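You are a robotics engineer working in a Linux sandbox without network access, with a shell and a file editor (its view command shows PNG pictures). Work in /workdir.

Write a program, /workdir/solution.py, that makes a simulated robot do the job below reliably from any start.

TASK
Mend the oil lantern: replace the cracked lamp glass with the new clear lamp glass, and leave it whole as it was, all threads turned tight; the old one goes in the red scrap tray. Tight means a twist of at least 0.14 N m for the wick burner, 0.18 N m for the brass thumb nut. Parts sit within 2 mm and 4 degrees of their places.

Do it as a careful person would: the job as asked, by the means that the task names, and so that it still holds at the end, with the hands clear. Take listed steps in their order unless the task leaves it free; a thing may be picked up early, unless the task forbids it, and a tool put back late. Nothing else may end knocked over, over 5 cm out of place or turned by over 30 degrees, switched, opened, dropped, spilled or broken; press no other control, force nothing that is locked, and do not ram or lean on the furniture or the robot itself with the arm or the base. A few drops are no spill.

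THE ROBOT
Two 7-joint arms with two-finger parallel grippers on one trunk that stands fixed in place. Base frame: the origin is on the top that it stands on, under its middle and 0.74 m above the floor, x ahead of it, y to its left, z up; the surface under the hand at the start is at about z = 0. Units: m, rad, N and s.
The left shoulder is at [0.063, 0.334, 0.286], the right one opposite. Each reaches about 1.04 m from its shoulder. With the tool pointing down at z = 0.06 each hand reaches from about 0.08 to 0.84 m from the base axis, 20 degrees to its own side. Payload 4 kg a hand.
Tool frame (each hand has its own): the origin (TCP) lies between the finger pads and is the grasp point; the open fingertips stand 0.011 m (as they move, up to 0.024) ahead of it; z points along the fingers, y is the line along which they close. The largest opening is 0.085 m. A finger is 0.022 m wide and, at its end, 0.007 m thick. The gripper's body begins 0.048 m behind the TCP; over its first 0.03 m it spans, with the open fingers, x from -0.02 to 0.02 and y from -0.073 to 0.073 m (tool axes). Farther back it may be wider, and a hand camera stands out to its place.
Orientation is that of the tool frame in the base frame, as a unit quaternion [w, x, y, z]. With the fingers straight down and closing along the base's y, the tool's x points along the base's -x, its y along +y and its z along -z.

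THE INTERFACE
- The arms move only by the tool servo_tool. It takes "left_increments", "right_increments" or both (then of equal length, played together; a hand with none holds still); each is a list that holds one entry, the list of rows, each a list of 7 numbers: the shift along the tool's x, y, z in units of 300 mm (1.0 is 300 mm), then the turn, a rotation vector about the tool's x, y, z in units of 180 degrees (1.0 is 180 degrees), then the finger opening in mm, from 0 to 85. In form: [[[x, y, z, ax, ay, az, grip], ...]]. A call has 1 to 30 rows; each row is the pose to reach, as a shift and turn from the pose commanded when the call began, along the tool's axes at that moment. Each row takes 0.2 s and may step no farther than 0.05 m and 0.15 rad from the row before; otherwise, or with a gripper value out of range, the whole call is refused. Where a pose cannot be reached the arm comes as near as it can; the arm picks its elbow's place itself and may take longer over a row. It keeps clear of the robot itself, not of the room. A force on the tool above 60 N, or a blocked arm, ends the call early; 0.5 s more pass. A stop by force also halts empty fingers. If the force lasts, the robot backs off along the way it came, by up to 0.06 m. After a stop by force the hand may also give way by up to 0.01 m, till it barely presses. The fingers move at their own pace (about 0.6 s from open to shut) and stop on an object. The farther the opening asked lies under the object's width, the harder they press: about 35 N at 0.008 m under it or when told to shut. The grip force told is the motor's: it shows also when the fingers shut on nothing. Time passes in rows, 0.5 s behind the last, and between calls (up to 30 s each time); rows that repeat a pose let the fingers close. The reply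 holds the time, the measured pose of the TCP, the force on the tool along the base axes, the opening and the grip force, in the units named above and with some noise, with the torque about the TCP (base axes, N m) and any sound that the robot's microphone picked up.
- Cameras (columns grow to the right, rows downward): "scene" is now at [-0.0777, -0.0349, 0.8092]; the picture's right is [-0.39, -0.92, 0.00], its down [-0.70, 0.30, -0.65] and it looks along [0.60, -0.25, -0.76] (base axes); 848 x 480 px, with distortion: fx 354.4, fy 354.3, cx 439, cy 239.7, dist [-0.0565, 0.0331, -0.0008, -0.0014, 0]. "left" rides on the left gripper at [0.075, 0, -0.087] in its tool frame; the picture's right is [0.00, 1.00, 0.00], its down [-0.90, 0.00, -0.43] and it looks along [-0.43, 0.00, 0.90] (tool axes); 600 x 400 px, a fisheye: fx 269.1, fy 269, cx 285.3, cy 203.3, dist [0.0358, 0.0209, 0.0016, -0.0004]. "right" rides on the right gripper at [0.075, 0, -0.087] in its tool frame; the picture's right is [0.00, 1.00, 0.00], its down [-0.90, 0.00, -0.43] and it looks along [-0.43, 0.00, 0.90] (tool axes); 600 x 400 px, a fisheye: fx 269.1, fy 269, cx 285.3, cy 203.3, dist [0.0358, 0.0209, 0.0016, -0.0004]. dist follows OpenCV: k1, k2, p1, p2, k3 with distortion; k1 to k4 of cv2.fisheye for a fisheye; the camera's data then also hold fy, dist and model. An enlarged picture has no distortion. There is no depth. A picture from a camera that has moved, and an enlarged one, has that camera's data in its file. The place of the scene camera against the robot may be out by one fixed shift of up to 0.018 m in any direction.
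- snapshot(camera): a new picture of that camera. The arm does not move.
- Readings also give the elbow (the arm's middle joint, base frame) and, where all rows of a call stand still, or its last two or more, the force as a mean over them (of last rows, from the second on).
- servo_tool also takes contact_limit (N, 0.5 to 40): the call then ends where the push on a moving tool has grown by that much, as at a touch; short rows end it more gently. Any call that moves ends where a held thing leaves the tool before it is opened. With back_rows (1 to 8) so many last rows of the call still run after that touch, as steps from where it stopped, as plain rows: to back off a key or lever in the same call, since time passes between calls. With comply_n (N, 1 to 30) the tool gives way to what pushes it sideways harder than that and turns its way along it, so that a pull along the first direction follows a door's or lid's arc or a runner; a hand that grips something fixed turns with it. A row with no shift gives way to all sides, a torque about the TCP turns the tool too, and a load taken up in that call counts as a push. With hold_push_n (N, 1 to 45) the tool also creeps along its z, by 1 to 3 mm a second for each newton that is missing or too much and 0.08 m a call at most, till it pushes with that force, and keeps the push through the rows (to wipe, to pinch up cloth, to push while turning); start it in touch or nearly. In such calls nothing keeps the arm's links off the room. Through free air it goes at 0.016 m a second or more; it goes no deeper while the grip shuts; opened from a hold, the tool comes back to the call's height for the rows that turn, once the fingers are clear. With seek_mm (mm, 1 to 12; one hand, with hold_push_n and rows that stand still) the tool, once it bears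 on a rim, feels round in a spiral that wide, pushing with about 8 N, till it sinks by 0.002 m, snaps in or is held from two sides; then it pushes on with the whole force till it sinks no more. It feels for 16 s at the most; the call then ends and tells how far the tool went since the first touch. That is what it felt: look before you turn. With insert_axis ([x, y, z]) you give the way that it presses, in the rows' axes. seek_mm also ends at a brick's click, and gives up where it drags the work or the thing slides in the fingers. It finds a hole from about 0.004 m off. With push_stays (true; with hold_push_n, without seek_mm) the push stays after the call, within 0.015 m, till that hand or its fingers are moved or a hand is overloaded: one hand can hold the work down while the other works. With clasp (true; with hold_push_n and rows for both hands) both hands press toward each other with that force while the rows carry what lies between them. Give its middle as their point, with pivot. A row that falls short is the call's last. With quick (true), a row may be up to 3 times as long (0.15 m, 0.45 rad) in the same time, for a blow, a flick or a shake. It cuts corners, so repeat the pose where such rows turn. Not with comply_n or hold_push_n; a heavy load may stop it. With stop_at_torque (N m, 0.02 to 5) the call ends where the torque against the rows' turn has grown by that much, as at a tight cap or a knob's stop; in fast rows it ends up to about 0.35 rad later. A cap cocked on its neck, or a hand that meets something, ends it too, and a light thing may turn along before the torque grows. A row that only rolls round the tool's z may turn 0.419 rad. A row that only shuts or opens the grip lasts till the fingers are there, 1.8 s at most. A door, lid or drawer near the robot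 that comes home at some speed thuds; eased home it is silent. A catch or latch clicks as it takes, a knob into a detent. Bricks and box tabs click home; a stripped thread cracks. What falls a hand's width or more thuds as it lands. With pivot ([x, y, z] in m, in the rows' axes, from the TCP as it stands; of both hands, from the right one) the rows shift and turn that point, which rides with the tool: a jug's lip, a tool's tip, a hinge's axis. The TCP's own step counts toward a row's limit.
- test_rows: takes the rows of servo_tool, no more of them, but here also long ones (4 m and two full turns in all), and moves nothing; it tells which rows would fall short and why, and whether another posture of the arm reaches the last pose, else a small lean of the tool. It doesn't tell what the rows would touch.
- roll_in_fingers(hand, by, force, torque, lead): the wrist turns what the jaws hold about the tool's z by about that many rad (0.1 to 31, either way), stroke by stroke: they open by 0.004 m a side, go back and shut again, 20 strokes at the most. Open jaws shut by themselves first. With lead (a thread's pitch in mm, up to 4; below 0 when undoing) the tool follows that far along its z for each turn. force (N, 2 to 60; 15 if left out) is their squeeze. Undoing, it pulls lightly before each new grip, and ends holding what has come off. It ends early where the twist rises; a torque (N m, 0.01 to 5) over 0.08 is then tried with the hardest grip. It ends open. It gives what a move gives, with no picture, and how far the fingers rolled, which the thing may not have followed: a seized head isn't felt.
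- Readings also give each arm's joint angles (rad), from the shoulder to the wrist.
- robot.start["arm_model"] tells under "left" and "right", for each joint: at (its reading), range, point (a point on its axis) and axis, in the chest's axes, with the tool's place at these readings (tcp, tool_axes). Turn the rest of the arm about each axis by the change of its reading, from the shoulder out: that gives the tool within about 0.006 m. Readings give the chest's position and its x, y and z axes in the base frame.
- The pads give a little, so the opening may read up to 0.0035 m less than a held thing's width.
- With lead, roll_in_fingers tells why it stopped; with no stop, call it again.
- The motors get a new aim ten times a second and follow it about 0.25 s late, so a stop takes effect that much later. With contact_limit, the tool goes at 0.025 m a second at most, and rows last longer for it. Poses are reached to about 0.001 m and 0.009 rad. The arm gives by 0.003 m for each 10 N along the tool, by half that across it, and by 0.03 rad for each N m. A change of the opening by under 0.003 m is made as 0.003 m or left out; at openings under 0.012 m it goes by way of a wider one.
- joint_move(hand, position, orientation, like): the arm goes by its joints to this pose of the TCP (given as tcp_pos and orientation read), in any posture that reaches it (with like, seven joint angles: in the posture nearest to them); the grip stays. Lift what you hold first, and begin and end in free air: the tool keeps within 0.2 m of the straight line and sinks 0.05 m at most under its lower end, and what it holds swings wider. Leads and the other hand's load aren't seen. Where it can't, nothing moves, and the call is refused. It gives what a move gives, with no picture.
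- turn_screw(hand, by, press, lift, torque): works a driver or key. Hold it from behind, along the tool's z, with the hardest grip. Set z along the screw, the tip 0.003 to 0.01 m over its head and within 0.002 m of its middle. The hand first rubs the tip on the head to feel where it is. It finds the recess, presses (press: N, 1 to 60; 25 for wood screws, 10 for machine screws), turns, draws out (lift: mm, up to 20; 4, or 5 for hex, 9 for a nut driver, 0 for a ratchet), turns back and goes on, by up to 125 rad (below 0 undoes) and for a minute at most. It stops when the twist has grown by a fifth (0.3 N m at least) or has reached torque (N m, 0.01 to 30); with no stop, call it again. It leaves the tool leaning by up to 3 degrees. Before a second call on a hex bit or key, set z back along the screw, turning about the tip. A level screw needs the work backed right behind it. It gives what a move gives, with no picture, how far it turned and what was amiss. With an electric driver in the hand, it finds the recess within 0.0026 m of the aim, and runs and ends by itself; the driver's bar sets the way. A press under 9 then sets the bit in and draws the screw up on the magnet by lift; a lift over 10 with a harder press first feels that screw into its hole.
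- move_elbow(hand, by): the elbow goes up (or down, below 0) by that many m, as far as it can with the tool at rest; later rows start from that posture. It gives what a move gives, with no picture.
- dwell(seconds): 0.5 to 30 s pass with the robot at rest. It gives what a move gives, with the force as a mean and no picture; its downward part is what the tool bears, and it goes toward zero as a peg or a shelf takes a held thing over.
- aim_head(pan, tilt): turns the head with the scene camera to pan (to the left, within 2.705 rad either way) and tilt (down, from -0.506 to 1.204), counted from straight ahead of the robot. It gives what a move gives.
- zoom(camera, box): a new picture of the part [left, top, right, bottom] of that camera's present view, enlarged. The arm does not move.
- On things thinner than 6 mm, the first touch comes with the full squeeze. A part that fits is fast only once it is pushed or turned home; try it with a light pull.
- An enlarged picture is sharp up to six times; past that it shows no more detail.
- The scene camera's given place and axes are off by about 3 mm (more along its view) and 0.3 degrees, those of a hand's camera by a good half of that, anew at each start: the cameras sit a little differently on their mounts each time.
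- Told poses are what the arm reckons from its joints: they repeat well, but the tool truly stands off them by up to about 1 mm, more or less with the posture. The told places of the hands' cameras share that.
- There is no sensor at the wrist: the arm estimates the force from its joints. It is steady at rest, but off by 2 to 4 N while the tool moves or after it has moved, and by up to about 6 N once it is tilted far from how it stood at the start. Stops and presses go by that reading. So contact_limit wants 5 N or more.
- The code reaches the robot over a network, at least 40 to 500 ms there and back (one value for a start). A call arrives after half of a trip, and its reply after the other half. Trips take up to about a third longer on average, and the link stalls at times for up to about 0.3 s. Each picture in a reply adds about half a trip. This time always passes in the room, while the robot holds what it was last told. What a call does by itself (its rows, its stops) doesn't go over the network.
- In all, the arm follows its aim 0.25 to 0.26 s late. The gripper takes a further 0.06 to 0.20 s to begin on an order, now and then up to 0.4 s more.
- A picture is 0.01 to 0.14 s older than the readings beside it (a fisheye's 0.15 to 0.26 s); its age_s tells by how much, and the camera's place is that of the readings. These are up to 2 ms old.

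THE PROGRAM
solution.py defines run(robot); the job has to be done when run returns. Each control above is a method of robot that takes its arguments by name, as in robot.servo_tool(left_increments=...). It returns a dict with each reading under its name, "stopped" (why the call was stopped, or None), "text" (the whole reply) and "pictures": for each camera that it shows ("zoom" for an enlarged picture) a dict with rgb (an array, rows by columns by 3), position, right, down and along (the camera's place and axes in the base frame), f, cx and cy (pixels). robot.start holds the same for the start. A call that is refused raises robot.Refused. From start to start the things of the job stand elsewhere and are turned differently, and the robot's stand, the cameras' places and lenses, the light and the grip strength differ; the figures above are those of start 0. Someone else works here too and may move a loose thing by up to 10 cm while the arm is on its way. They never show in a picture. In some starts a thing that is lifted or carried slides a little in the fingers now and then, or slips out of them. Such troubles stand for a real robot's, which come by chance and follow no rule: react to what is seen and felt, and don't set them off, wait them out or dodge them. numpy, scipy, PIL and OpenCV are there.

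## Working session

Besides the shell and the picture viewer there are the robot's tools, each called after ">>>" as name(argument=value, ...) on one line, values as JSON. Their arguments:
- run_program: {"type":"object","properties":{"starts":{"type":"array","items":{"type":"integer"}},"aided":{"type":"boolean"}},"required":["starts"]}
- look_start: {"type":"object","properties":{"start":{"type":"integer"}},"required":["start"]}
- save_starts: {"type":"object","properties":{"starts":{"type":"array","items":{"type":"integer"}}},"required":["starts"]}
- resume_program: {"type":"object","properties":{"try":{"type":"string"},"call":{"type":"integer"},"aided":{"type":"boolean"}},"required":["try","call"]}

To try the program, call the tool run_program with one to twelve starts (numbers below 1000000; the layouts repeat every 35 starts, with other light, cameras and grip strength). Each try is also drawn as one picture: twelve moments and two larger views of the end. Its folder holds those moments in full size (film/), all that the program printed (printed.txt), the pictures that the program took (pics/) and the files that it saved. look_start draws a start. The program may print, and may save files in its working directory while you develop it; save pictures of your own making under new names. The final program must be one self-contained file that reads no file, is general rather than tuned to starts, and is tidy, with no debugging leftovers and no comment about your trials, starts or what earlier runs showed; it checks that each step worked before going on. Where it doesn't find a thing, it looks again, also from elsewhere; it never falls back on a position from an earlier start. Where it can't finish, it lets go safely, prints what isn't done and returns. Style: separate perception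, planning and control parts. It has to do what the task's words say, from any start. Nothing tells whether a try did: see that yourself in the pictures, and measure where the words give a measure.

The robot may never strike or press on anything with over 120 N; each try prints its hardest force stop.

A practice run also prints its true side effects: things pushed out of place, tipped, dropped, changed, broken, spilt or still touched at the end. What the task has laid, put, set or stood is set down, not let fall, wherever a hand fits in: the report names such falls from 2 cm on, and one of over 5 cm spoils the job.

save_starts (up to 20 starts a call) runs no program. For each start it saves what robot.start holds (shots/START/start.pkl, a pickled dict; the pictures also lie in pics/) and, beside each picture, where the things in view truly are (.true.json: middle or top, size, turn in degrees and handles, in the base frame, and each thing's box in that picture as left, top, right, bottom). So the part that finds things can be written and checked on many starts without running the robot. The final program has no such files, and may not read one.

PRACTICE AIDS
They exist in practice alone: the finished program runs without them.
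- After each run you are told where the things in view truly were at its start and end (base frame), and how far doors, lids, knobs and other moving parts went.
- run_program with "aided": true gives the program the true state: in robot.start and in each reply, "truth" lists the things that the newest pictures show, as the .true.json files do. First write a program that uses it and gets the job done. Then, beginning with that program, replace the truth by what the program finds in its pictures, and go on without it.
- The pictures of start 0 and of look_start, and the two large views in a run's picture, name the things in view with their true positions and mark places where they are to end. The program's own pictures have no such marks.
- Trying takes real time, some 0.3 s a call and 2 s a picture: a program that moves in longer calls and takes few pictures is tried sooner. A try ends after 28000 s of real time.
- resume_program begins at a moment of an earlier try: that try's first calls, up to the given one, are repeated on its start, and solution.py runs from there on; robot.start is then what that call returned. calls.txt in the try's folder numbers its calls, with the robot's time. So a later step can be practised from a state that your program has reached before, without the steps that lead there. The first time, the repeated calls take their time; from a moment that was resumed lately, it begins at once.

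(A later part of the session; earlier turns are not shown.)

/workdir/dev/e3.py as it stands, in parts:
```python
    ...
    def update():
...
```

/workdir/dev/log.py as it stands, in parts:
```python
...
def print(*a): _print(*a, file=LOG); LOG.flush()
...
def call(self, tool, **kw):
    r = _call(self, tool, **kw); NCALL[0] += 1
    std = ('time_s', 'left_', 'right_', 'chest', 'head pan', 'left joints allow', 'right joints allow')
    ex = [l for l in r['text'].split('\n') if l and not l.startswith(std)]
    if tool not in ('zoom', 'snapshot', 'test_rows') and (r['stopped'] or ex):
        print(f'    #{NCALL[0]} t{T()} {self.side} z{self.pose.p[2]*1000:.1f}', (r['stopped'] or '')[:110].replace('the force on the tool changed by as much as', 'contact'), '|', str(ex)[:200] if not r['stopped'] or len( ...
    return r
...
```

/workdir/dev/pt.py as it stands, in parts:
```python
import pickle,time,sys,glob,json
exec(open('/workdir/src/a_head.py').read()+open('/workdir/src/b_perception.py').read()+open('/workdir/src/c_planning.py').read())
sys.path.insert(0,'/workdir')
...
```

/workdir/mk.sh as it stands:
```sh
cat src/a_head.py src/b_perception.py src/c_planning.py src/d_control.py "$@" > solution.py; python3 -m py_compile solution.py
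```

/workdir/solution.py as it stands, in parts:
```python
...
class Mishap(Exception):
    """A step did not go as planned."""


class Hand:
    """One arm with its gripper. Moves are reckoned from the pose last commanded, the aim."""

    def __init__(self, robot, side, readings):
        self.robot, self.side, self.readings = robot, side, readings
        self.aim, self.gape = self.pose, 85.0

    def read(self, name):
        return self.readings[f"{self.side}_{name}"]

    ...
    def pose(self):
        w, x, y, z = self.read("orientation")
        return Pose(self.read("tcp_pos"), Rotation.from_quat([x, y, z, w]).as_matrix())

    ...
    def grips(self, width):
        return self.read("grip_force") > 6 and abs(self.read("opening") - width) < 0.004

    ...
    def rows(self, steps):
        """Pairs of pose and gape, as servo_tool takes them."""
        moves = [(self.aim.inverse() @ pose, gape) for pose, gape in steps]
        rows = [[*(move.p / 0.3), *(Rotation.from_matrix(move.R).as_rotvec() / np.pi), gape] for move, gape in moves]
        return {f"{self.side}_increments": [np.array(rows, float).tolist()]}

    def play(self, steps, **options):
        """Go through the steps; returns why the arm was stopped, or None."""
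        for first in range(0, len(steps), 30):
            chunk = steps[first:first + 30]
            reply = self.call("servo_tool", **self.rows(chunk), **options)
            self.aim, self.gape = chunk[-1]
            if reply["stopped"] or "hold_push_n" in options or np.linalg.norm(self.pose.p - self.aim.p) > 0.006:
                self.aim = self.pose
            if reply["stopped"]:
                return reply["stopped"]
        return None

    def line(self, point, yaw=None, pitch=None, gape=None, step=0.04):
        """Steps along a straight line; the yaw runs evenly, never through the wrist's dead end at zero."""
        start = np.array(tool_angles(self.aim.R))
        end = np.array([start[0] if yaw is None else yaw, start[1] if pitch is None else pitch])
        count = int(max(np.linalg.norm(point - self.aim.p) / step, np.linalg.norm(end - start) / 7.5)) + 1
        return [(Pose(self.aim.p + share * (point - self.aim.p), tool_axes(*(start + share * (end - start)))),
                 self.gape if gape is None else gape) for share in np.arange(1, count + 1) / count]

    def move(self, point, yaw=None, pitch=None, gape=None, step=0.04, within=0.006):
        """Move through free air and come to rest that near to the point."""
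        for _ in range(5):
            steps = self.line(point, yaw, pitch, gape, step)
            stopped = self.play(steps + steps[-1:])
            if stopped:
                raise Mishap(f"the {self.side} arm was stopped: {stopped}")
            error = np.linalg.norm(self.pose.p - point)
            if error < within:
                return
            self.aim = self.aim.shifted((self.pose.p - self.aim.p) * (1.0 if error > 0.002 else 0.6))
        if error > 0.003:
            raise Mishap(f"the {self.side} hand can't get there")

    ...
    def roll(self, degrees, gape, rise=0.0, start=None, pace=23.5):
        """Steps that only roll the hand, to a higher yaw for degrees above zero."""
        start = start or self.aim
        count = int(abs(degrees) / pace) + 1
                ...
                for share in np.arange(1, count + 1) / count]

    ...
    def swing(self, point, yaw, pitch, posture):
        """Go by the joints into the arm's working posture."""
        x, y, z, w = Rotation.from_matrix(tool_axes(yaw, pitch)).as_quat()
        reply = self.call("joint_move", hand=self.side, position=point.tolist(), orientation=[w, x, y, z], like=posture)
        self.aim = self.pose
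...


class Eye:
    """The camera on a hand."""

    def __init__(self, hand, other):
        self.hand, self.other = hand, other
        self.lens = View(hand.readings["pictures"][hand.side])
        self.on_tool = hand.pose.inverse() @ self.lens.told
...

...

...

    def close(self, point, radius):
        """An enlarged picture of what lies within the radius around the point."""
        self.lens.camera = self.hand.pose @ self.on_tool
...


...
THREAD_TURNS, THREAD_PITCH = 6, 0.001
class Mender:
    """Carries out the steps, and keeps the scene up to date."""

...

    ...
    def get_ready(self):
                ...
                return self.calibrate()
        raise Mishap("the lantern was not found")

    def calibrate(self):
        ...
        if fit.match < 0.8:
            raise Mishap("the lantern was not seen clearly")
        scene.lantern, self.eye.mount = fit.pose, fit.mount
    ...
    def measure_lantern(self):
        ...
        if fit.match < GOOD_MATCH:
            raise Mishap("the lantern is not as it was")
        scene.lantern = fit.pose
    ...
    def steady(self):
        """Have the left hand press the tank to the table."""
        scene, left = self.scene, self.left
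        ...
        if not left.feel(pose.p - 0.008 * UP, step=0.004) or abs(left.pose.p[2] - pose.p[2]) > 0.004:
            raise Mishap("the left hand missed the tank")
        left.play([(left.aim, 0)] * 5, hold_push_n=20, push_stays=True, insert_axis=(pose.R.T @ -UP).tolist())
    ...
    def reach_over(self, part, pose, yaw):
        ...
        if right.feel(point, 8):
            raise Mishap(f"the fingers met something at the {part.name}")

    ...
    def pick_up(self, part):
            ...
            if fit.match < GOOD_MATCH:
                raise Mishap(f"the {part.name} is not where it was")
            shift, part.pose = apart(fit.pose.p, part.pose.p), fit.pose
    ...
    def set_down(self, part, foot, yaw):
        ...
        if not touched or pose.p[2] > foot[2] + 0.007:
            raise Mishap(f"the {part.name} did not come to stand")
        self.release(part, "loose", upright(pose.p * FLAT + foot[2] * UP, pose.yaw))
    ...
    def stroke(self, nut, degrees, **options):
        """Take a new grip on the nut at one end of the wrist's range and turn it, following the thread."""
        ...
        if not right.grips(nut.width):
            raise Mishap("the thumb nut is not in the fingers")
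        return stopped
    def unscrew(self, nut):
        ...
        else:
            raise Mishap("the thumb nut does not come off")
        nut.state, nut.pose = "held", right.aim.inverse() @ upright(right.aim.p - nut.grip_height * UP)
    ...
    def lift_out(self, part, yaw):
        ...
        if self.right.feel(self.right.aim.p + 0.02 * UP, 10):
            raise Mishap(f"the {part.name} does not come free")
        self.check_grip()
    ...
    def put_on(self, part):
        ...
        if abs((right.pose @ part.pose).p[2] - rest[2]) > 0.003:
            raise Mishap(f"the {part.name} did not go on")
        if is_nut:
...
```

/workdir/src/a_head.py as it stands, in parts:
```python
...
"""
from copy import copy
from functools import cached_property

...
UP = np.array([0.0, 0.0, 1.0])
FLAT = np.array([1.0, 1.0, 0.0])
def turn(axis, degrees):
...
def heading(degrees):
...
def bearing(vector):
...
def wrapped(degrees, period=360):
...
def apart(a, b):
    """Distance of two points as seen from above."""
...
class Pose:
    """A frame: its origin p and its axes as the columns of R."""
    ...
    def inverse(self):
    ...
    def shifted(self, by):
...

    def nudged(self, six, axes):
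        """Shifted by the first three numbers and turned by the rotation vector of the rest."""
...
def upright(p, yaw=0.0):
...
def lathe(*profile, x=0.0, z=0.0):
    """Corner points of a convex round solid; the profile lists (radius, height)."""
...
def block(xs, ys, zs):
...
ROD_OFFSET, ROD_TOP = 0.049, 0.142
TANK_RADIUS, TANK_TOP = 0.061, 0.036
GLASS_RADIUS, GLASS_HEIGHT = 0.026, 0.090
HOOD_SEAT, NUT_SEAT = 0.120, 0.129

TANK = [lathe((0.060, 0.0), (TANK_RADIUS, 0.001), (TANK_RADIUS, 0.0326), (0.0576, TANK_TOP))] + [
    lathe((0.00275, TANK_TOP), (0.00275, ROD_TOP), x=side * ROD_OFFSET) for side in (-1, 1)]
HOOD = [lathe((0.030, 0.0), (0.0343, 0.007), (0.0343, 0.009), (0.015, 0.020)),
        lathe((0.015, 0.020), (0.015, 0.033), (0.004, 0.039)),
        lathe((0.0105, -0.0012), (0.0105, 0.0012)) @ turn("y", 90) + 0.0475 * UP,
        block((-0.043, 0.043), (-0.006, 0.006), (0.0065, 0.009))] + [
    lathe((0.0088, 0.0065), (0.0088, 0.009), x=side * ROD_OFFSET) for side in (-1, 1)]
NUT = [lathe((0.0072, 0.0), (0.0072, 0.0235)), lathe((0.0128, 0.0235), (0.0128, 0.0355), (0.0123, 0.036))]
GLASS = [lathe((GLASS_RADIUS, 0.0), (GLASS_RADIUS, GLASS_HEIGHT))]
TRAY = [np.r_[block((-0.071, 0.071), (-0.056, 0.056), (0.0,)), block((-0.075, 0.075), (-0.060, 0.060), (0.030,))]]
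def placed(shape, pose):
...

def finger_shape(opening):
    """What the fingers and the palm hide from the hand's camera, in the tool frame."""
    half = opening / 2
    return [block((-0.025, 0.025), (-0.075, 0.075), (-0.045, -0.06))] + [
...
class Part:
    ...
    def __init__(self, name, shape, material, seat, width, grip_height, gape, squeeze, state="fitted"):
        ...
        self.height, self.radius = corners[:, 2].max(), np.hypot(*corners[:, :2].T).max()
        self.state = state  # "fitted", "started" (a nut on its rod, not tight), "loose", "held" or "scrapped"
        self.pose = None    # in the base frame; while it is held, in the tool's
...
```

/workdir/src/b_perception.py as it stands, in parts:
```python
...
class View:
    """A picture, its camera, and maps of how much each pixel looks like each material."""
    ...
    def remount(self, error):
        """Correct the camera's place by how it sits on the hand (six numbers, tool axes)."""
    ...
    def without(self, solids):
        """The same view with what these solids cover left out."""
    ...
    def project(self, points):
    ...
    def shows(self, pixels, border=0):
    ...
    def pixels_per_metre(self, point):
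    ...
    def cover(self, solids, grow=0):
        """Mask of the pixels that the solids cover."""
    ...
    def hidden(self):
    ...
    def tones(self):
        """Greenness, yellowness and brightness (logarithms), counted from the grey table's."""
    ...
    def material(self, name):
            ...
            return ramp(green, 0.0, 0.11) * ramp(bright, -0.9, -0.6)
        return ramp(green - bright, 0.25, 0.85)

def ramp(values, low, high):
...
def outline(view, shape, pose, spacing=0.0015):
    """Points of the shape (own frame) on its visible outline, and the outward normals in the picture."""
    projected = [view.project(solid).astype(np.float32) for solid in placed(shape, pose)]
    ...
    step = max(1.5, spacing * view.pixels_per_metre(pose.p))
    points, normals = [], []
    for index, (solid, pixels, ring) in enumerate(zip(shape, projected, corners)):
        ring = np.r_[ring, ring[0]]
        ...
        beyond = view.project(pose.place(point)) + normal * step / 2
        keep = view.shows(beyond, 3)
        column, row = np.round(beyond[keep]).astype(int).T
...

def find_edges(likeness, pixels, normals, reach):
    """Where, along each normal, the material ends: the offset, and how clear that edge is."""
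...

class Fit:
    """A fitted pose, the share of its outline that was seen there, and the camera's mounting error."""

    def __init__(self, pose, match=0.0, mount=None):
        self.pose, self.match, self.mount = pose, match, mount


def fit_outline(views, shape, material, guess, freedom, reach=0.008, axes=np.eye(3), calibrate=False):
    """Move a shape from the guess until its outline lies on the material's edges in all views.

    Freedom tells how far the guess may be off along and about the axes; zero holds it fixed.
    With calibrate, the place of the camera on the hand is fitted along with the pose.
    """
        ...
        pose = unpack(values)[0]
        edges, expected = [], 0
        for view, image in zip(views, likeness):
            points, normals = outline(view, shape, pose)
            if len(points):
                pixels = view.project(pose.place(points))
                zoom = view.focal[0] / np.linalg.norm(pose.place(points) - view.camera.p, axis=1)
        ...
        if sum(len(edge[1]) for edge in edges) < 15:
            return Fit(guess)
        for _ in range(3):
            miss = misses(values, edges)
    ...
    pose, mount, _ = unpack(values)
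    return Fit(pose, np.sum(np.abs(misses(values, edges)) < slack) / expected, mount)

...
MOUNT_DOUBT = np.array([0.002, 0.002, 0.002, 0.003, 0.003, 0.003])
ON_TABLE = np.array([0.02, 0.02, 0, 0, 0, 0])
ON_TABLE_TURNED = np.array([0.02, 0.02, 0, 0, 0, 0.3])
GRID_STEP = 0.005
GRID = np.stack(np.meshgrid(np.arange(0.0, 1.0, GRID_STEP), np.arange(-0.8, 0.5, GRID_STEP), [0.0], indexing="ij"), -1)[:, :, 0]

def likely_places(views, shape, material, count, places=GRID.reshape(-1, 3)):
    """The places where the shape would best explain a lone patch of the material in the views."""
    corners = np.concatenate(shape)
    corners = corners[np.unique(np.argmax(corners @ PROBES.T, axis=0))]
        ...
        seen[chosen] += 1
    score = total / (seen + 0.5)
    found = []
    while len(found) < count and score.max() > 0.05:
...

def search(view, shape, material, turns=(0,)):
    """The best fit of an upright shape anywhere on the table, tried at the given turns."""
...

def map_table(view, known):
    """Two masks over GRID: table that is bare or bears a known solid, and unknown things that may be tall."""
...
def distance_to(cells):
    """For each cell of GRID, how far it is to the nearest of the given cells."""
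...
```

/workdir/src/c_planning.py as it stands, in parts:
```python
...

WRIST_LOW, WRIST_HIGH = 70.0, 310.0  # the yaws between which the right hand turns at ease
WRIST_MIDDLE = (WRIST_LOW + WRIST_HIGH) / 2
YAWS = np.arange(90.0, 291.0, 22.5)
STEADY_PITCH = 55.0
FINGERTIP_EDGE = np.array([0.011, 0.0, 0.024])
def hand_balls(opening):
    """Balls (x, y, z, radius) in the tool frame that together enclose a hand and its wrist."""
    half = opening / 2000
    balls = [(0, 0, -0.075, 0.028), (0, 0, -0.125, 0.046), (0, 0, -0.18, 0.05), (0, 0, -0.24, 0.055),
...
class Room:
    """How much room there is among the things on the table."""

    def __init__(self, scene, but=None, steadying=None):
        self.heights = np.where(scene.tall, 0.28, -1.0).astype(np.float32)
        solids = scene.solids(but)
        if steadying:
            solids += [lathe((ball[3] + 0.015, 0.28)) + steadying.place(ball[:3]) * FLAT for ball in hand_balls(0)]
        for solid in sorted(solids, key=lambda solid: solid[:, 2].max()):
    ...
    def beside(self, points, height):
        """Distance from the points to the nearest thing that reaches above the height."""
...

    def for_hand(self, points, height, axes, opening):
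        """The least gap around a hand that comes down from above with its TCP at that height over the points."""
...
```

View /workdir/v/m2.png

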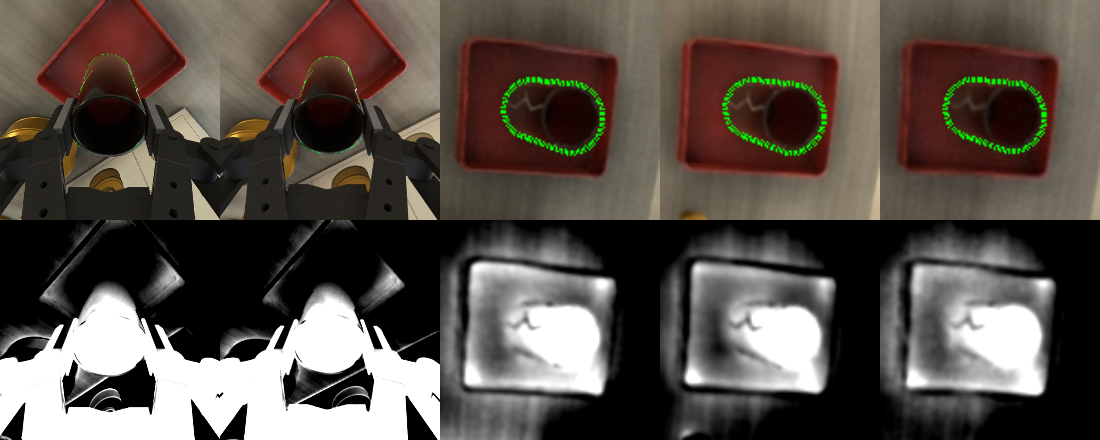

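```bash
cd /workdir && mkdir -p old && cp -r src old/src014 && cp dev/log.py old/log014.py && python3 - <<'E'
s=open('src/a_head.py').read()
s=s.replace('from copy import copy\n','from collections import namedtuple\nfrom copy import copy\n')
s=s[:s.index('def finger_shape')]+'''def resting(shape, tilt):
    """The pose in which a shape lies on the table at that tilt, its middle over the origin."""
    axes = turn("y", tilt)
    corners = np.concatenate(shape) @ axes.T
    low, high = corners.min(axis=0), corners.max(axis=0)
    return Pose(-(low + high) / 2 * FLAT - low * UP, axes)


def finger_shape(opening):
    """What the fingers and the palm hide from the hand's camera, in the tool frame."""
    half = opening / 2
    return [block((-0.025, 0.025), (-0.075, 0.075), (-0.045, -0.06))] + [
        np.r_[block((-0.012, 0.012), (side * half, side * (half + 0.010)), (0.024,)),
              block((-0.020, 0.020), (side * half, side * 0.078), (-0.048,))] for side in (-1, 1)]


def tool_pose(point, yaw, pitch=0.0):
    """Fingers down; yaw points from the hand's camera to them, and pitch leans them that way."""
    return Pose(point, turn("z", yaw) @ turn("y", -pitch) @ np.diag([-1.0, 1.0, -1.0]))


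def tool_angles(pose):
    """The yaw and the pitch of a tool pose."""
    return np.array([(bearing(pose.R[:, 1]) - 90) % 360, np.degrees(np.arctan2(-pose.R[2, 0], -pose.R[2, 2]))])


# A thing's width between the fingers, the height of the TCP over its foot, the opening in which
# the fingers come down around it, and the opening that is asked for to hold it.
Grip = namedtuple("Grip", "width height gape squeeze")
NUT_GRIP = Grip(0.025, 0.034, 0.038, 0.015)
HOOD_GRIP = Grip(0.030, 0.043, 0.050, 0.015)
GLASS_GRIP = Grip(0.051, 0.082, 0.076, 0.047)
BURNER_GRIP = Grip(0.028, 0.032, 0.042, 0.018)


class Thing:
    """Something that can stand on the table: how it looks, and where it is now."""

    def __init__(self, name, body, material, is_round=False, tilts=(0,), parts=()):
        self.name, self.body, self.material, self.is_round, self.parts = name, body, material, is_round, parts
        self.tilts = tilts  # those at which it can come to rest
        corners = np.concatenate(body)
        self.height, self.radius = corners[:, 2].max(), np.hypot(*corners[:, :2].T).max()
        self.state = "loose"
        self.pose = None  # in the base frame, None where it is not known; while it is held, in the tool's

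    @property
    def shape(self):
        """Its body with the parts of the same material that are on it."""
        return self.body + [solid for part in self.parts if part.on_lantern and part.material == self.material
                            for solid in placed(part.body, part.seat.shifted(part.lift * UP))]

    @property
    def middle(self):
        return self.pose.place(self.height / 2 * UP)


class Part(Thing):
    """A part of the lantern.

    Off the lantern it is "loose", "held" or "scrapped"; on it "fitted", or "askew" if it has to
    be put on anew. On its way to being fitted a nut is first "started" and then "run down".
    """

    def __init__(self, name, body, material, seat, grip, play, is_round=True, tilts=(0,), state="fitted"):
        super().__init__(name, body, material, is_round, tilts)
        self.seat, self.grip, self.state = upright(seat), grip, state
        self.play = play  # how far off its seat it may be brought and still goes on
        self.lift = 0.0   # how high a nut stands on its thread
        self.top = None   # the height of the TCP when the fingertips touch a nut that is home
        self.lost_over_seat = False

    @property
    def on_lantern(self):
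        return self.state not in ("loose", "held", "scrapped")


class Scene:
    """What is known about the table and the things on it."""

    def __init__(self):
        self.nuts = [Part("thumb nut", NUT, "brass", (side * ROD_OFFSET, 0, NUT_SEAT), NUT_GRIP, 0.0007, tilts=(0, 76.6, 180))
                     for side in (-1, 1)]
        self.hood = Part("hood", HOOD, "brass", HOOD_SEAT * UP, HOOD_GRIP, 0.0014, is_round=False)
        self.old_glass = Part("cracked glass", GLASS, "smoky", TANK_TOP * UP, GLASS_GRIP, 0.002, tilts=(0, 90))
        self.new_glass = Part("clear glass", GLASS, "clear", TANK_TOP * UP, GLASS_GRIP, 0.002, tilts=(0, 90), state="loose")
        self.parts = [*self.nuts, self.hood, self.old_glass, self.new_glass]
        self.lantern = Thing("lantern", TANK, "brass", parts=self.parts)
        self.tray = Thing("scrap tray", TRAY, "red")
        self.table = self.tall = None  # masks over GRID
        self.hold = None               # the pose in which the left hand is to steady the tank
        self.steadied = self.burner_tight = self.checked = False

    @property
    def held(self):
        return next((part for part in self.parts if part.state == "held"), None)

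    @property
    def loose(self):
        return [thing for thing in (self.lantern, self.tray, *self.parts) if thing.state == "loose"]

    def seat(self, part):
        """Where the part is, or is to be, on the lantern."""
        return self.lantern.pose @ part.seat.shifted(part.lift * UP)

    def solids(self, *but):
        """Everything that is known to stand on the table."""
        return [solid for thing in (self.lantern, self.tray, *self.parts)
                if thing.state in ("loose", "scrapped") and thing.pose and thing not in but
                for solid in placed(thing.shape, thing.pose)]
'''
s=s.replace('HOOD_SEAT, NUT_SEAT = 0.120, 0.129\n','HOOD_SEAT, NUT_SEAT = 0.120, 0.129\nBURNER_TOP, TRAY_FLOOR = 0.068, 0.004\nTHREAD_LENGTH, THREAD_PITCH = 0.006, 0.001\n')
open('src/a_head.py','w').write(s)

s=open('src/b_perception.py').read()
s=s.replace('''    """Points of the shape (own frame) on its visible outline, and the outward normals in the picture."""''','''    """Points of the shape (own frame) on its outline, their outward normals in the picture, and which are in sight."""''')
s=s.replace('''    points, normals = [], []
    for index''','''    points, normals, in_sight = [], [], []
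    for index''')
a=s.index('        keep = view.shows(beyond, 3)'); b=s.index('def find_edges')
s=s[:a]+'''        column, row = np.clip(np.round(beyond), 0, np.array(view.size) - 1).astype(int).T
        keep = view.cover(placed(shape[:index] + shape[index + 1:], pose))[row, column] == 0
        points.append(point[keep])
        normals.append(normal[keep])
        in_sight.append((view.shows(beyond, 3) & (view.hidden[row, column] == 0))[keep])
    return np.concatenate(points), np.concatenate(normals), np.concatenate(in_sight)


'''+s[b:]
a=s.index('class Fit:'); b=s.index('def fit_outline')
s=s[:a]+'''class Fit:
    """A fitted pose, the share of its outline that is in sight, and the share of that which was seen."""

    def __init__(self, pose=None, match=0.0, in_sight=0.0, mount=None):
        self.pose, self.match, self.in_sight, self.mount = pose, match, in_sight, mount

    @property
    def score(self):
        return self.match * min(1.0, self.in_sight / 0.5)


'''+s[b:]
s=s.replace('''        edges, expected = [], 0
        for view, image in zip(views, likeness):
            points, normals = outline(view, shape, pose)
            if len(points):
''','''        edges, expected, whole = [], 0, 0
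        for view, image in zip(views, likeness):
            points, normals, in_sight = outline(view, shape, pose)
            points, normals, whole = points[in_sight], normals[in_sight], whole + len(points)
            if len(points):
''')
s=s.replace('''            return Fit(guess)
''','''            return Fit(guess, 0.0, expected / max(whole, 1))
''')
s=s.replace('< slack) / expected, mount)','< slack) / expected, expected / whole, mount)')
s=s.replace('''ON_TABLE = np.array([0.02, 0.02, 0, 0, 0, 0])
ON_TABLE_TURNED = np.array([0.02, 0.02, 0, 0, 0, 0.3])
''','''ON_TABLE = np.array([0.02, 0.02, 0, 0, 0, 0.3])
GOOD_MATCH = 0.65
''')
s=s.replace('''def likely_places(views, shape, material, count, places=GRID.reshape(-1, 3)):
    """The places where the shape would best explain a lone patch of the material in the views."""
''','''def likely_places(views, shape, material, count, allowed=True):
    """The cells of GRID where the shape would best explain a lone patch of the material in the views."""
    places = GRID.reshape(-1, 3)
''')
s=s.replace('''    score = total / (seen + 0.5)
''','''    score = total / (seen + 0.5) * np.ravel(allowed)
''')
a=s.index('def search('); b=s.index('def map_table')
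s=s[:a]+'''def search(view, thing, allowed=True):
    """The best fit of the thing in the allowed cells of GRID, in any way that it can rest there."""
    fits = [Fit()]
    for tilt in thing.tilts:
        rest = resting(thing.shape, tilt)
        shape = placed(thing.shape, rest)
        turns = range(0, 360, 30) if tilt % 180 else (0,) if thing.is_round else range(0, 180, 30)
        for place in likely_places([view], shape, thing.material, 3, allowed):
            for yaw in turns:
                fits.append(fit_outline([view], shape, thing.material, upright(place, yaw), ON_TABLE, 0.02))
                fits[-1].pose = fits[-1].pose @ rest
    return max(fits, key=lambda fit: fit.score)


def refit(view, thing):
    """The fit of the thing near to where it was."""
    return fit_outline([view], thing.shape, thing.material, thing.pose, ON_TABLE, 0.01) if thing.pose else Fit()


def locate(view, scene, things):
    """Look for the things where they were, and else all over the table; returns the poses of those found."""
    fits = {thing: refit(view.without(scene.solids(thing)), thing) for thing in things}
    found = {thing: fit.pose for thing, fit in fits.items() if fit.score > GOOD_MATCH}
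    allowed = True if scene.table is None else distance_to(scene.table) < 0.02
    for thing in things:
        if thing not in found and (not thing.pose or fits[thing].in_sight > 0.5):
            others = scene.solids(*things) + [solid for other, pose in found.items() for solid in placed(other.shape, pose)]
            fit = search(view.without(others), thing, allowed)
            if fit.score > GOOD_MATCH:
                found[thing] = fit.pose
    return found


def examine(view, part):
    """The exact pose of a loose part from a close view, or None if it is not there."""
    fit = refit(view, part)
    if fit.score < 0.9:
        near = np.linalg.norm((GRID - part.middle) * FLAT, axis=-1) < 0.03
        fit = max(fit, search(view, part, near), key=lambda fit: fit.score)
    return fit.pose if fit.score > GOOD_MATCH else None


def pose_in_fingers(view, part):
    """How the held part sits in the tool frame: as it was gripped, unless it has clearly slid or swung."""
    shape = placed(part.shape, part.pose)

    def best(starts, freedom):
        fits = [fit_outline([view], shape, part.material, view.tool @ start, freedom, 0.003, view.tool.R) for start in starts]
        return max(fits, key=lambda fit: fit.match)

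    slid = best([Pose(down * UP) for down in (0, 0.004, 0.008, 0.012)], [0.0007, 0.0004, 0.004, 0, 0, 0])
    swung = best([Pose(down * UP, turn("y", swing)) for down in (0, 0.006) for swing in (-24, -12, 0, 12, 24)],
                 [0.002, 0.0004, 0.004, 0, 0.1, 0])
    if swung.match > max(slid.match + 0.12, GOOD_MATCH):
        return view.tool.inverse() @ swung.pose @ part.pose
    down = (view.tool.inverse() @ slid.pose).p[2]
    return part.pose.shifted(down * UP) if slid.match > 0.5 and abs(down) > 0.0015 else part.pose


def tray_is_filled(view, tray):
    """Whether something dark stands or lies on the tray's floor."""
    floor = view.cover([tray.pose.place(block((-0.058, 0.058), (-0.044, 0.044), (TRAY_FLOOR,)))]) > view.hidden
    red = (view.tones[..., 2] - view.tones[..., 0])[floor]
    return red.size > 100 and np.mean(red < np.percentile(red, 75) - 0.45) > 0.06


'''+s[b:]
s=s.replace('''        return ramp(green - bright, 0.25, 0.85)''','''        return ramp(green - bright, 0.2, 0.7)''')
open('src/b_perception.py','w').write(s)

s=open('src/c_planning.py').read()
s=s.replace('''WRIST_LOW, WRIST_HIGH = 70.0, 310.0  # the yaws between which the right hand turns at ease
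WRIST_MIDDLE = (WRIST_LOW + WRIST_HIGH) / 2
''','''WRIST_MIDDLE, WRIST_SWEEP = 195.0, 220.0  # the range of yaws in which the right hand turns at ease
''')
s=s.replace('half = opening / 2000','half = opening / 2')
s=s.replace('''    def __init__(self, scene, but=None, steadying=None):''','''    def __init__(self, scene, but, hold):''')
s=s.replace('''        if steadying:
            solids += [lathe((ball[3] + 0.015, 0.28)) + steadying.place''','''        if hold:
            solids += [lathe((ball[3] + 0.015, 0.28)) + hold.place''')
a=s.index('    def for_hand')
s=s[:a]+'''    def for_hand(self, tool, opening, shifts=np.zeros(3)):
        """The least gap around a hand that comes straight down into the pose, shifted over the table."""
        centres = [(tool.place(ball[:3]), ball[3]) for ball in hand_balls(opening)]
        return np.min([self.beside(shifts + centre, centre[2] - radius) - radius for centre, radius in centres], axis=0)


def yaw_near(yaw, period, wish=WRIST_MIDDLE):
    """Of the yaws that are as good as the given one, that nearest to the wish."""
    return wish + wrapped(yaw - wish, period)


def seat_yaw(scene, part=None):
    """The yaw for work on the lantern: the fingers close along the line of its rods, but across it for a glass."""
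    return yaw_near(scene.lantern.pose.yaw + (0 if part and part.body is GLASS else 90), 180)


def grips_for(part):
    """The tool poses in which a loose part can be gripped; one that has fallen over is taken aslant."""
    pose = part.pose
    if pose.tilt < 20:
        yaws = YAWS if part.is_round else (pose.yaw + np.array([90, 270])) % 360
        return [tool_pose(pose.p + part.grip.height * UP, yaw) for yaw in yaws]
    point = pose.place((part.height - part.grip.width / 4) * UP)
    toward_top = bearing(pose.R[:, 2])
    angles = [(yaw, 40) for yaw in YAWS] if pose.tilt > 135 else [(toward_top, -35), ((toward_top + 180) % 360, 35)]
    tools = [tool_pose(point, yaw, pitch) for yaw, pitch in angles]
    return [tool.shifted(tool.R[:, 2] * max(0.0285 - point[2], 0) / tool.R[2, 2]) for tool in tools]


def choose_grips(scene, part):
    """The tool poses for gripping a loose part, that with the most room around it first."""
    room = Room(scene, part, scene.steadied and scene.hold)

    def merit(tool):
        return min(room.for_hand(tool, part.grip.gape), 0.03) - 2e-5 * abs(tool_angles(tool)[0] - WRIST_MIDDLE)

    return sorted((tool for tool in grips_for(part) if 35 < tool_angles(tool)[0] < 335), key=merit, reverse=True)


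def swing_of(part):
    """By how much the held part leans in the fingers: the pitch of the hand that sets it upright."""
    return np.degrees(np.arctan2(-part.pose.R[0, 2], -part.pose.R[2, 2]))


def tool_for(part, foot, yaw):
    """The tool pose that brings the held part, as upright as the hand can, with its foot to that point."""
    tool = tool_pose(np.zeros(3), yaw, np.clip(swing_of(part), -62, 55))
    pose = tool @ part.pose
    return tool.shifted(foot - pose.p * FLAT - lowest(part, pose) * UP)


def lowest(part, pose):
    return np.concatenate(placed(part.shape, pose))[:, 2].min()


def choose_spots(scene, part):
    """Tool poses for setting the held part down on the table, the best first."""
    off_edge = distance_to(~scene.table & ~scene.tall)
    off_lantern = np.linalg.norm(GRID - scene.lantern.pose.p, axis=-1)
    room = Room(scene, part, scene.hold)
    around_part = room.beside(GRID, 0.0) - part.radius
    liking = np.minimum(off_edge, 0.13) + np.minimum(around_part, 0.04) - 0.3 * np.abs(off_lantern - 0.16)
    allowed = scene.table & (off_edge > part.radius + 0.025) & (around_part > 0.008) & (off_lantern < 0.35)
    choices = []
    for yaw in YAWS:
        tool = tool_for(part, np.zeros(3), yaw)
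        gap = room.for_hand(tool, part.grip.gape, GRID)
        score = np.where(allowed & (gap > 0.004), liking + 5 * np.minimum(gap, 0.022), -np.inf)
        cell = np.unravel_index(np.argmax(score), score.shape)
        if np.isfinite(score[cell]):
            choices.append((score[cell] - 1e-4 * abs(yaw - WRIST_MIDDLE), tool.shifted(GRID[cell])))
    return [tool for _, tool in sorted(choices, key=lambda choice: -choice[0])]


def choose_tray_spots(scene, part):
    """Tool poses for setting the held part into the middle of the tray, the best first."""
    room = Room(scene, scene.tray, scene.steadied and scene.hold)
    tools = [tool_for(part, scene.tray.pose.p + TRAY_FLOOR * UP, yaw) for yaw in sorted(YAWS, key=lambda yaw: abs(yaw - WRIST_MIDDLE))]
    return sorted(tools, key=lambda tool: -min(room.for_hand(tool, part.grip.gape), 0.03))


def choose_holds(scene):
    """Poses in which the left hand's shut fingertips rest on the tank between the rods, the best first."""
    lantern = scene.lantern.pose
    touch = lantern.p + 0.049 * heading(yaw_near(lantern.yaw + 90, 180, 60)) + TANK_TOP * UP
    holds = [tool_pose(touch, yaw, STEADY_PITCH) @ Pose(-FINGERTIP_EDGE) for yaw in (275, 265, 255, 285, 295)]
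    return sorted(holds, key=lambda hold: len(parts_in_way(scene, hold)))


def parts_in_way(scene, hold):
    """The loose parts that the left hand would come too near on its way to that pose."""
    balls = hand_balls(0)
    centres = np.concatenate([hold.shifted(-back * hold.R[:, 2] * FLAT).place(balls[:, :3]) for back in (0, 0.02, 0.04)])
    radii = np.tile(balls[:, 3], 3)
    blocking = []
    for part in scene.parts:
        if part.state == "loose" and part.pose:
            offsets = centres[:, None] - np.concatenate(placed(part.shape, part.pose))
            offsets[..., 2] = np.maximum(offsets[..., 2], 0)
            if np.min(np.linalg.norm(offsets, axis=-1) - radii[:, None]) < 0.014:
                blocking.append(part)
    return blocking


def points_around(play):
    """Offsets, the smallest first, that leave no point nearby farther than the play from one of them."""
    rings = [(1.0, 0), (1.73, 30), (2.0, 0)]
    return [np.zeros(3)] + [1.7 * play * size * heading(start + angle) for size, start in rings for angle in range(0, 360, 60)]


def strokes_for(lift):
    """Equal turns of the wrist that together move a nut that far up its thread."""
    degrees = 360 * lift / THREAD_PITCH
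    count = int(abs(degrees) / WRIST_SWEEP) + 1
    return [degrees / count] * count


def next_step(scene):
    """What is to be done next and to which part, or None once the lantern is mended."""
    old, new, hood = scene.old_glass, scene.new_glass, scene.hood
    if scene.held:
        return ("scrap" if scene.held is old else "set aside"), scene.held
    for part in (*scene.nuts, hood, old, new):
        if part.state == "askew" or (part.on_lantern and old.on_lantern):
            return ("unscrew" if part in scene.nuts else "take off"), part
    if old.state != "scrapped":
        return "pick up", old
    if not scene.burner_tight:
        return "tighten burner", scene.lantern
    for part in (new, hood, *sorted(scene.nuts, key=lambda nut: (nut.state == "loose", nut.lift))):
        if part.state == "loose":
            return "put on", part
        if part.state == "started":
            return "run down", part
    if any(nut.state != "fitted" for nut in scene.nuts):
        return "tighten nuts", scene.lantern
    return None if scene.checked else ("check", scene.lantern)


def left_to_do(scene):
    jobs = [("the cracked glass is not in the scrap tray", scene.old_glass.state != "scrapped"),
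            ("the clear glass is not fitted", scene.new_glass.state != "fitted"),
            ("the hood is not fitted", scene.hood.state != "fitted"),
            ("the wick burner is not known to be tight", not scene.burner_tight),
            ("the thumb nuts are not both tight", any(nut.state != "fitted" for nut in scene.nuts)),
            ("the lantern has not passed its last check", not scene.checked)]
    return [job for job, is_open in jobs if is_open]
'''
open('src/c_planning.py','w').write(s)
E
cat > src/d_control.py <<'E'


# ======================================================================================
# Control
# ======================================================================================

class Mishap(Exception):
    """A step did not go as planned."""


class Hand:
    """One arm with its gripper. Moves are reckoned from the pose last commanded, the aim."""

    def __init__(self, robot, side, readings):
        self.robot, self.side, self.readings = robot, side, readings
        self.aim, self.gape = self.pose, WIDE_OPEN

    def read(self, name):
        return self.readings[f"{self.side}_{name}"]

    @property
    def pose(self):
        w, x, y, z = self.read("orientation")
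        return Pose(self.read("tcp_pos"), Rotation.from_quat([x, y, z, w]).as_matrix())

    @property
    def yaw(self):
        return tool_angles(self.aim)[0]

    def grips(self, grip):
        return self.read("grip_force") > 6 and abs(self.read("opening") - grip.width) < 0.004

    def call(self, tool, **arguments):
        reply = getattr(self.robot, tool)(**arguments)
        self.readings.update(reply)
        return reply

    def rows(self, steps):
        """Pairs of pose and opening, as servo_tool takes them."""
        moves = [(self.aim.inverse() @ pose, gape) for pose, gape in steps]
        rows = [[*(move.p / 0.3), *(Rotation.from_matrix(move.R).as_rotvec() / np.pi), 1000 * gape] for move, gape in moves]
        return {f"{self.side}_increments": [np.array(rows, float).tolist()]}

    def play(self, steps, **options):
        """Go through the steps; returns why the arm was stopped, or None."""
        for first in range(0, len(steps), 30):
            chunk = steps[first:first + 30]
            stopped = self.call("servo_tool", **self.rows(chunk), **options)["stopped"]
            self.aim, self.gape = chunk[-1]
            if stopped or "hold_push_n" in options or np.linalg.norm(self.pose.p - self.aim.p) > 0.006:
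                self.aim = self.pose
            if stopped:
                return stopped
        return None

    def go(self, steps):
        """Go through steps in which nothing should stop the arm."""
        if stopped := self.play(steps):
            raise Mishap(f"the {self.side} arm was stopped: {stopped}")

    def line(self, goal, gape=None, step=0.04):
        """Steps along a straight line; the yaw runs evenly, never through the wrist's dead end at zero."""
        start, end, way = tool_angles(self.aim), tool_angles(goal), goal.p - self.aim.p
        count = int(max(np.linalg.norm(way) / step, np.linalg.norm(end - start) / 7.5)) + 1
        return [(tool_pose(self.aim.p + share * way, *(start + share * (end - start))), self.gape if gape is None else gape)
                for share in np.arange(1, count + 1) / count]

    def roll(self, degrees, gape, rise=0.0, pace=23.5):
        """Steps that only roll the hand, to a higher yaw for degrees above zero."""
        count = int(abs(degrees) / pace) + 1
        return [(Pose(self.aim.p + share * rise * UP, self.aim.R @ turn("z", -share * degrees)), gape)
                for share in np.arange(1, count + 1) / count]

    def move(self, goal, gape=None, step=0.04, within=0.006):
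        """Move through free air and come to rest that near to the goal."""
        steps = self.line(goal, gape, step)
        self.go(steps + steps[-1:])
        self.settle(goal, within)

    def settle(self, goal, within):
        for _ in range(4):
            error = self.pose.p - self.aim.p
            if np.linalg.norm(self.pose.p - goal.p) < within:
                return
            self.aim = self.aim.shifted(error * (1.0 if np.linalg.norm(error) > 0.002 else 0.6))
            steps = self.line(goal)
            self.go(steps + steps[-1:])
        if np.linalg.norm(self.pose.p - goal.p) > max(within, 0.003):
            raise Mishap(f"the {self.side} hand can't get there")

    def feel(self, way, limit=7, step=0.005):
        """Move slowly by that way; returns whether something stopped the hand."""
        return bool(self.play(self.line(self.aim.shifted(way), step=step), contact_limit=limit))

    def rise_to(self, height, gape=None):
        if self.aim.p[2] < height - 0.001:
            self.move(self.aim.at_height(height), gape)

    def fingers(self, gape):
        self.play([(self.aim, gape)])

    def can_reach(self, goal):
        return "every row is in reach" in self.call("test_rows", **self.rows(self.line(goal, step=0.2)[::-3][::-1]))["text"]

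    def swing(self, goal, posture):
        """Go by the joints into the arm's working posture."""
        x, y, z, w = Rotation.from_matrix(goal.R).as_quat()
        stopped = self.call("joint_move", hand=self.side, position=goal.p.tolist(), orientation=[w, x, y, z], like=posture)["stopped"]
        self.aim = self.pose
        if stopped:
            raise Mishap(f"the {self.side} arm was stopped: {stopped}")


class Eye:
    """The camera on a hand."""

    def __init__(self, hand, other, scene):
        self.hand, self.other, self.scene = hand, other, scene
        self.lens = View(hand.readings["pictures"][hand.side])
        self.on_tool = hand.pose.inverse() @ self.lens.told
        self.mount = np.zeros(6)

    def view(self, picture, load=True):
        """The picture with the hands left out, and with load also what they hold."""
        tool, part = self.hand.pose, self.scene.held
        fingers = placed(finger_shape(self.hand.read("opening")), tool)
        if self.other.pose.p[2] < tool.p[2] - 0.08:
            fingers += placed(finger_shape(self.other.read("opening")), self.other.pose)
        if part and load:
            fingers += placed(part.shape, tool @ part.pose)
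        return View(picture, tool, fingers).remount(self.mount)

    def wide(self):
        return self.view(self.hand.call("snapshot", camera=self.hand.side)["pictures"][self.hand.side])

    def close(self, point, radius, load=True):
        """An enlarged picture of what lies within the radius around the point."""
        self.lens.camera = self.hand.pose @ self.on_tool
        half = np.clip(radius * self.lens.pixels_per_metre(point), 50, min(self.lens.size) // 2 - 1)
        middle = np.clip(self.lens.project(point), half, np.array(self.lens.size) - half)
        box = [int(edge) for edge in (*(middle - half), *(middle + half))]
        return self.view(self.hand.call("zoom", camera=self.hand.side, box=box)["pictures"]["zoom"], load)


WIDE_OPEN = 0.085
LEFT_REST = tool_pose((0.56, 0.17, 0.32), 275, STEADY_PITCH)
LEFT_POSTURE = [-0.2, 0.55, 0.0, 1.55, -1.0, 1.4, -1.05]
RIGHT_POSTURE = [0.15, 0.4, 0.1, 1.1, 0.0, 1.6, 0.7]
OVERVIEW_HEIGHT = 0.38
VIEWPOINTS = [(0.0, 0.0, 0), (0.14, 0.06, 0), (-0.12, 0.06, 0), (0.24, 0.04, 70), (0.0, 0.10, -80)]  # along, before, turned
NUT_TWIST, BURNER_TWIST = 0.18, 0.14  # N m that count as tight
TWIST_MARGIN = 0.07                   # N m, for the doubt in the arm's readings
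MOST_STEPS, MOST_MISHAPS = 60, 12


class Mender:
    """Carries out the steps, and keeps the scene up to date."""

    def __init__(self, robot):
        readings = dict(robot.start)
        self.robot, self.scene = robot, Scene()
        self.left, self.right = Hand(robot, "left", readings), Hand(robot, "right", readings)
        self.eye = Eye(self.right, self.left, self.scene)
        pictures = readings["pictures"]
        self.first_views = [View(pictures["scene"]), self.eye.view(pictures["right"]),
                            Eye(self.left, self.right, self.scene).view(pictures["left"])]
        self.calibrated = False

    # ---- looking

    def get_ready(self):
        """Bring both arms into their working postures, find the lantern and calibrate the camera on it."""
        lantern, right = self.scene.lantern, self.right
        places = likely_places(self.first_views, lantern.shape, lantern.material, 3)
        self.left.fingers(0)
        self.left.rise_to(LEFT_REST.p[2])
        self.left.swing(LEFT_REST, LEFT_POSTURE)
        right.rise_to(OVERVIEW_HEIGHT)
        for place in places + [np.array([0.5, y, 0]) for y in (-0.25, -0.45, -0.05)]:
            overview = tool_pose(place + 0.03 * heading(225) + OVERVIEW_HEIGHT * UP, 225)
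            right.swing(overview, RIGHT_POSTURE)
            right.move(overview, WIDE_OPEN)
            fit = search(self.eye.wide(), lantern)
            if fit.score > GOOD_MATCH:
                lantern.pose = upright(fit.pose.p, yaw_near(fit.pose.yaw, 180, 135))
                return self.calibrate()
        raise Mishap("the lantern was not found")

    def calibrate(self):
        lantern = self.scene.lantern
        views = [self.lantern_view(yaw) for yaw in (305, 215, 125)]
        fit = fit_outline(views, lantern.shape, lantern.material, lantern.pose, ON_TABLE, 0.015, calibrate=True)
        if fit.score < 0.8:
            raise Mishap("the lantern was not seen clearly")
        lantern.pose, self.eye.mount, self.calibrated = fit.pose, fit.mount, True

    def lantern_view(self, yaw):
        centre, held = self.scene.lantern.pose.p, self.scene.held
        self.travel(tool_pose(centre + 0.035 * heading(yaw) + 0.27 * UP, yaw), None if held else WIDE_OPEN)
        return self.eye.close(centre + 0.11 * UP, 0.085)

    def measure_lantern(self, yaw):
        lantern = self.scene.lantern
        fit = refit(self.lantern_view(yaw), lantern)
        if fit.score < GOOD_MATCH:
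            raise Mishap("the lantern is not as it was")
        lantern.pose = fit.pose

    def survey(self):
        """Look over the table from above, from one place after another, until all that is loose is found."""
        scene, lantern = self.scene, self.scene.lantern
        missing, views, yaw = scene.loose, [], seat_yaw(scene)
        for along, before, turned in VIEWPOINTS:
            point = lantern.pose.p + along * heading(yaw - 90) + (0.03 - before) * heading(yaw) + OVERVIEW_HEIGHT * UP
            self.travel(tool_pose(point, np.clip(yaw + turned, 90, 300)))
            views.append(self.eye.wide())
            if scene.old_glass in missing and scene.tray.pose and tray_is_filled(views[-1], scene.tray):
                scene.old_glass.state, scene.old_glass.pose = "scrapped", upright(scene.tray.pose.p)
                missing.remove(scene.old_glass)
            for thing, pose in locate(views[-1], scene, missing).items():
                thing.pose = upright(pose.p, yaw_near(pose.yaw, 180, lantern.pose.yaw)) if thing is lantern else pose
                missing.remove(thing)
            if not missing:
                break
        for thing in missing:
            if thing not in scene.parts or not thing.lost_over_seat:
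                raise Mishap(f"the {thing.name} was not found")
            thing.state, thing.lost_over_seat = "askew", False
        if not scene.held:
            scene.table, scene.tall = map_table(views[0], scene.solids())

    def glance(self):
        """Make sure, as far as it can be seen from here, that nothing has been moved."""
        for thing, pose in locate(self.eye.wide(), self.scene, self.scene.loose).items():
            if apart(pose.place(thing.height / 2 * UP), thing.middle) > 0.012:
                raise Mishap(f"the {thing.name} has been moved")

    def inspect(self, part):
        """See how the held part sits in the fingers."""
        self.check_grip()
        view = self.eye.close(self.right.pose.place(part.middle), 0.6 * (part.height + part.radius) + 0.015, load=False)
        part.pose = pose_in_fingers(view.without(self.scene.solids()), part)

    def check_grip(self):
        part = self.scene.held
        if part and not self.right.grips(part.grip):
            raise Mishap(f"the {part.name} is not in the fingers")

    # ---- moving and gripping

    def travel(self, goal, gape=None):
        """Take the right hand over everything to the pose, or to the lowest such place above it."""
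        scene, right, part = self.scene, self.right, self.scene.held
        below = np.linalg.norm(np.concatenate(placed(part.shape, part.pose)), axis=1).max() if part else 0.024
        height = max(solid[:, 2].max() for solid in scene.solids()) + below + 0.018
        right.rise_to(height)
        right.move(goal.at_height(max(goal.p[2], height)), gape)
        self.check_grip()

    def first_in_reach(self, hand, poses, purpose):
        for pose in poses:
            if hand.can_reach(pose):
                return pose
        raise Mishap(f"there is no room to {purpose}")

    def steady(self):
        """Have the left hand press the tank to the table."""
        scene, left = self.scene, self.left
        while not scene.steadied:
            self.survey()
            scene.hold = self.first_in_reach(left, choose_holds(scene), "hold the tank")
            for part in parts_in_way(scene, scene.hold):
                self.pick_up(part)
                self.set_aside(part)
                break
            else:
                self.press_tank()

    def press_tank(self):
        left, hold = self.left, self.scene.hold
        back = -hold.R[:, 2] * FLAT
        self.scene.steadied = True
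        left.move(hold.shifted(0.04 * back + 0.13 * UP))
        self.glance()
        left.move(hold.shifted(0.04 * back + 0.012 * UP), within=0.002)
        self.glance()
        left.move(hold.shifted(0.008 * UP), step=0.02, within=0.0015)
        if not left.feel(-0.016 * UP, step=0.004) or abs(left.pose.p[2] - hold.p[2]) > 0.004:
            raise Mishap("the left hand missed the tank")
        # A pressing arm yields forward; easing back by as much keeps it from shoving the tank.
        left.play([(left.aim.shifted(ease * back), 0) for ease in np.linspace(0, 0.0025, 5)],
                  hold_push_n=20, push_stays=True, insert_axis=(hold.R.T @ -UP).tolist())

    def let_go_of_tank(self):
        scene, left = self.scene, self.left
        if scene.steadied:
            left.play(left.line(left.aim.shifted(0.028 * UP), step=0.01))
            left.aim = left.pose
            left.move(scene.hold.shifted(-0.04 * scene.hold.R[:, 2] * FLAT).at_height(left.aim.p[2] + 0.01))
            left.rise_to(scene.hold.p[2] + 0.13)
            left.move(LEFT_REST)
            scene.steadied = False

    def come_down(self, goal, gape, top):
        """Bring the open fingers down to the pose, feeling their way from the thing's top on."""
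        above = goal.at_height(max(top, goal.p[2]) + 0.026)
        self.right.move(above, gape, within=0.0008)
        if self.right.feel(goal.p - above.p, 8):
            raise Mishap("the fingers met something")

    def reach_to_seat(self, part, yaw):
        seat = self.scene.seat(part)
        goal = tool_pose(seat.p + part.grip.height * UP, yaw)
        self.travel(goal, part.grip.gape)
        self.come_down(goal, part.grip.gape, seat.p[2] + min(part.height, part.grip.height + 0.008))

    def grasp(self, part, pose):
        """Shut the fingers on a part that stands in that pose."""
        self.right.fingers(part.grip.squeeze)
        self.take_as_held(part, pose)
        self.check_grip()

    def take_as_held(self, part, pose):
        part.state, part.pose = "held", self.right.pose.inverse() @ pose
        part.pose.p[1] = 0.0

    def release(self, part, state, pose=None):
        self.right.fingers(part.grip.gape)
        part.state, part.pose = state, pose
        self.right.move(self.right.aim.shifted(0.04 * UP), step=0.02)

    def set_down(self, part, goal, state):
        """Lower the held part until it stands, with the hand about in that pose, and let go of it."""
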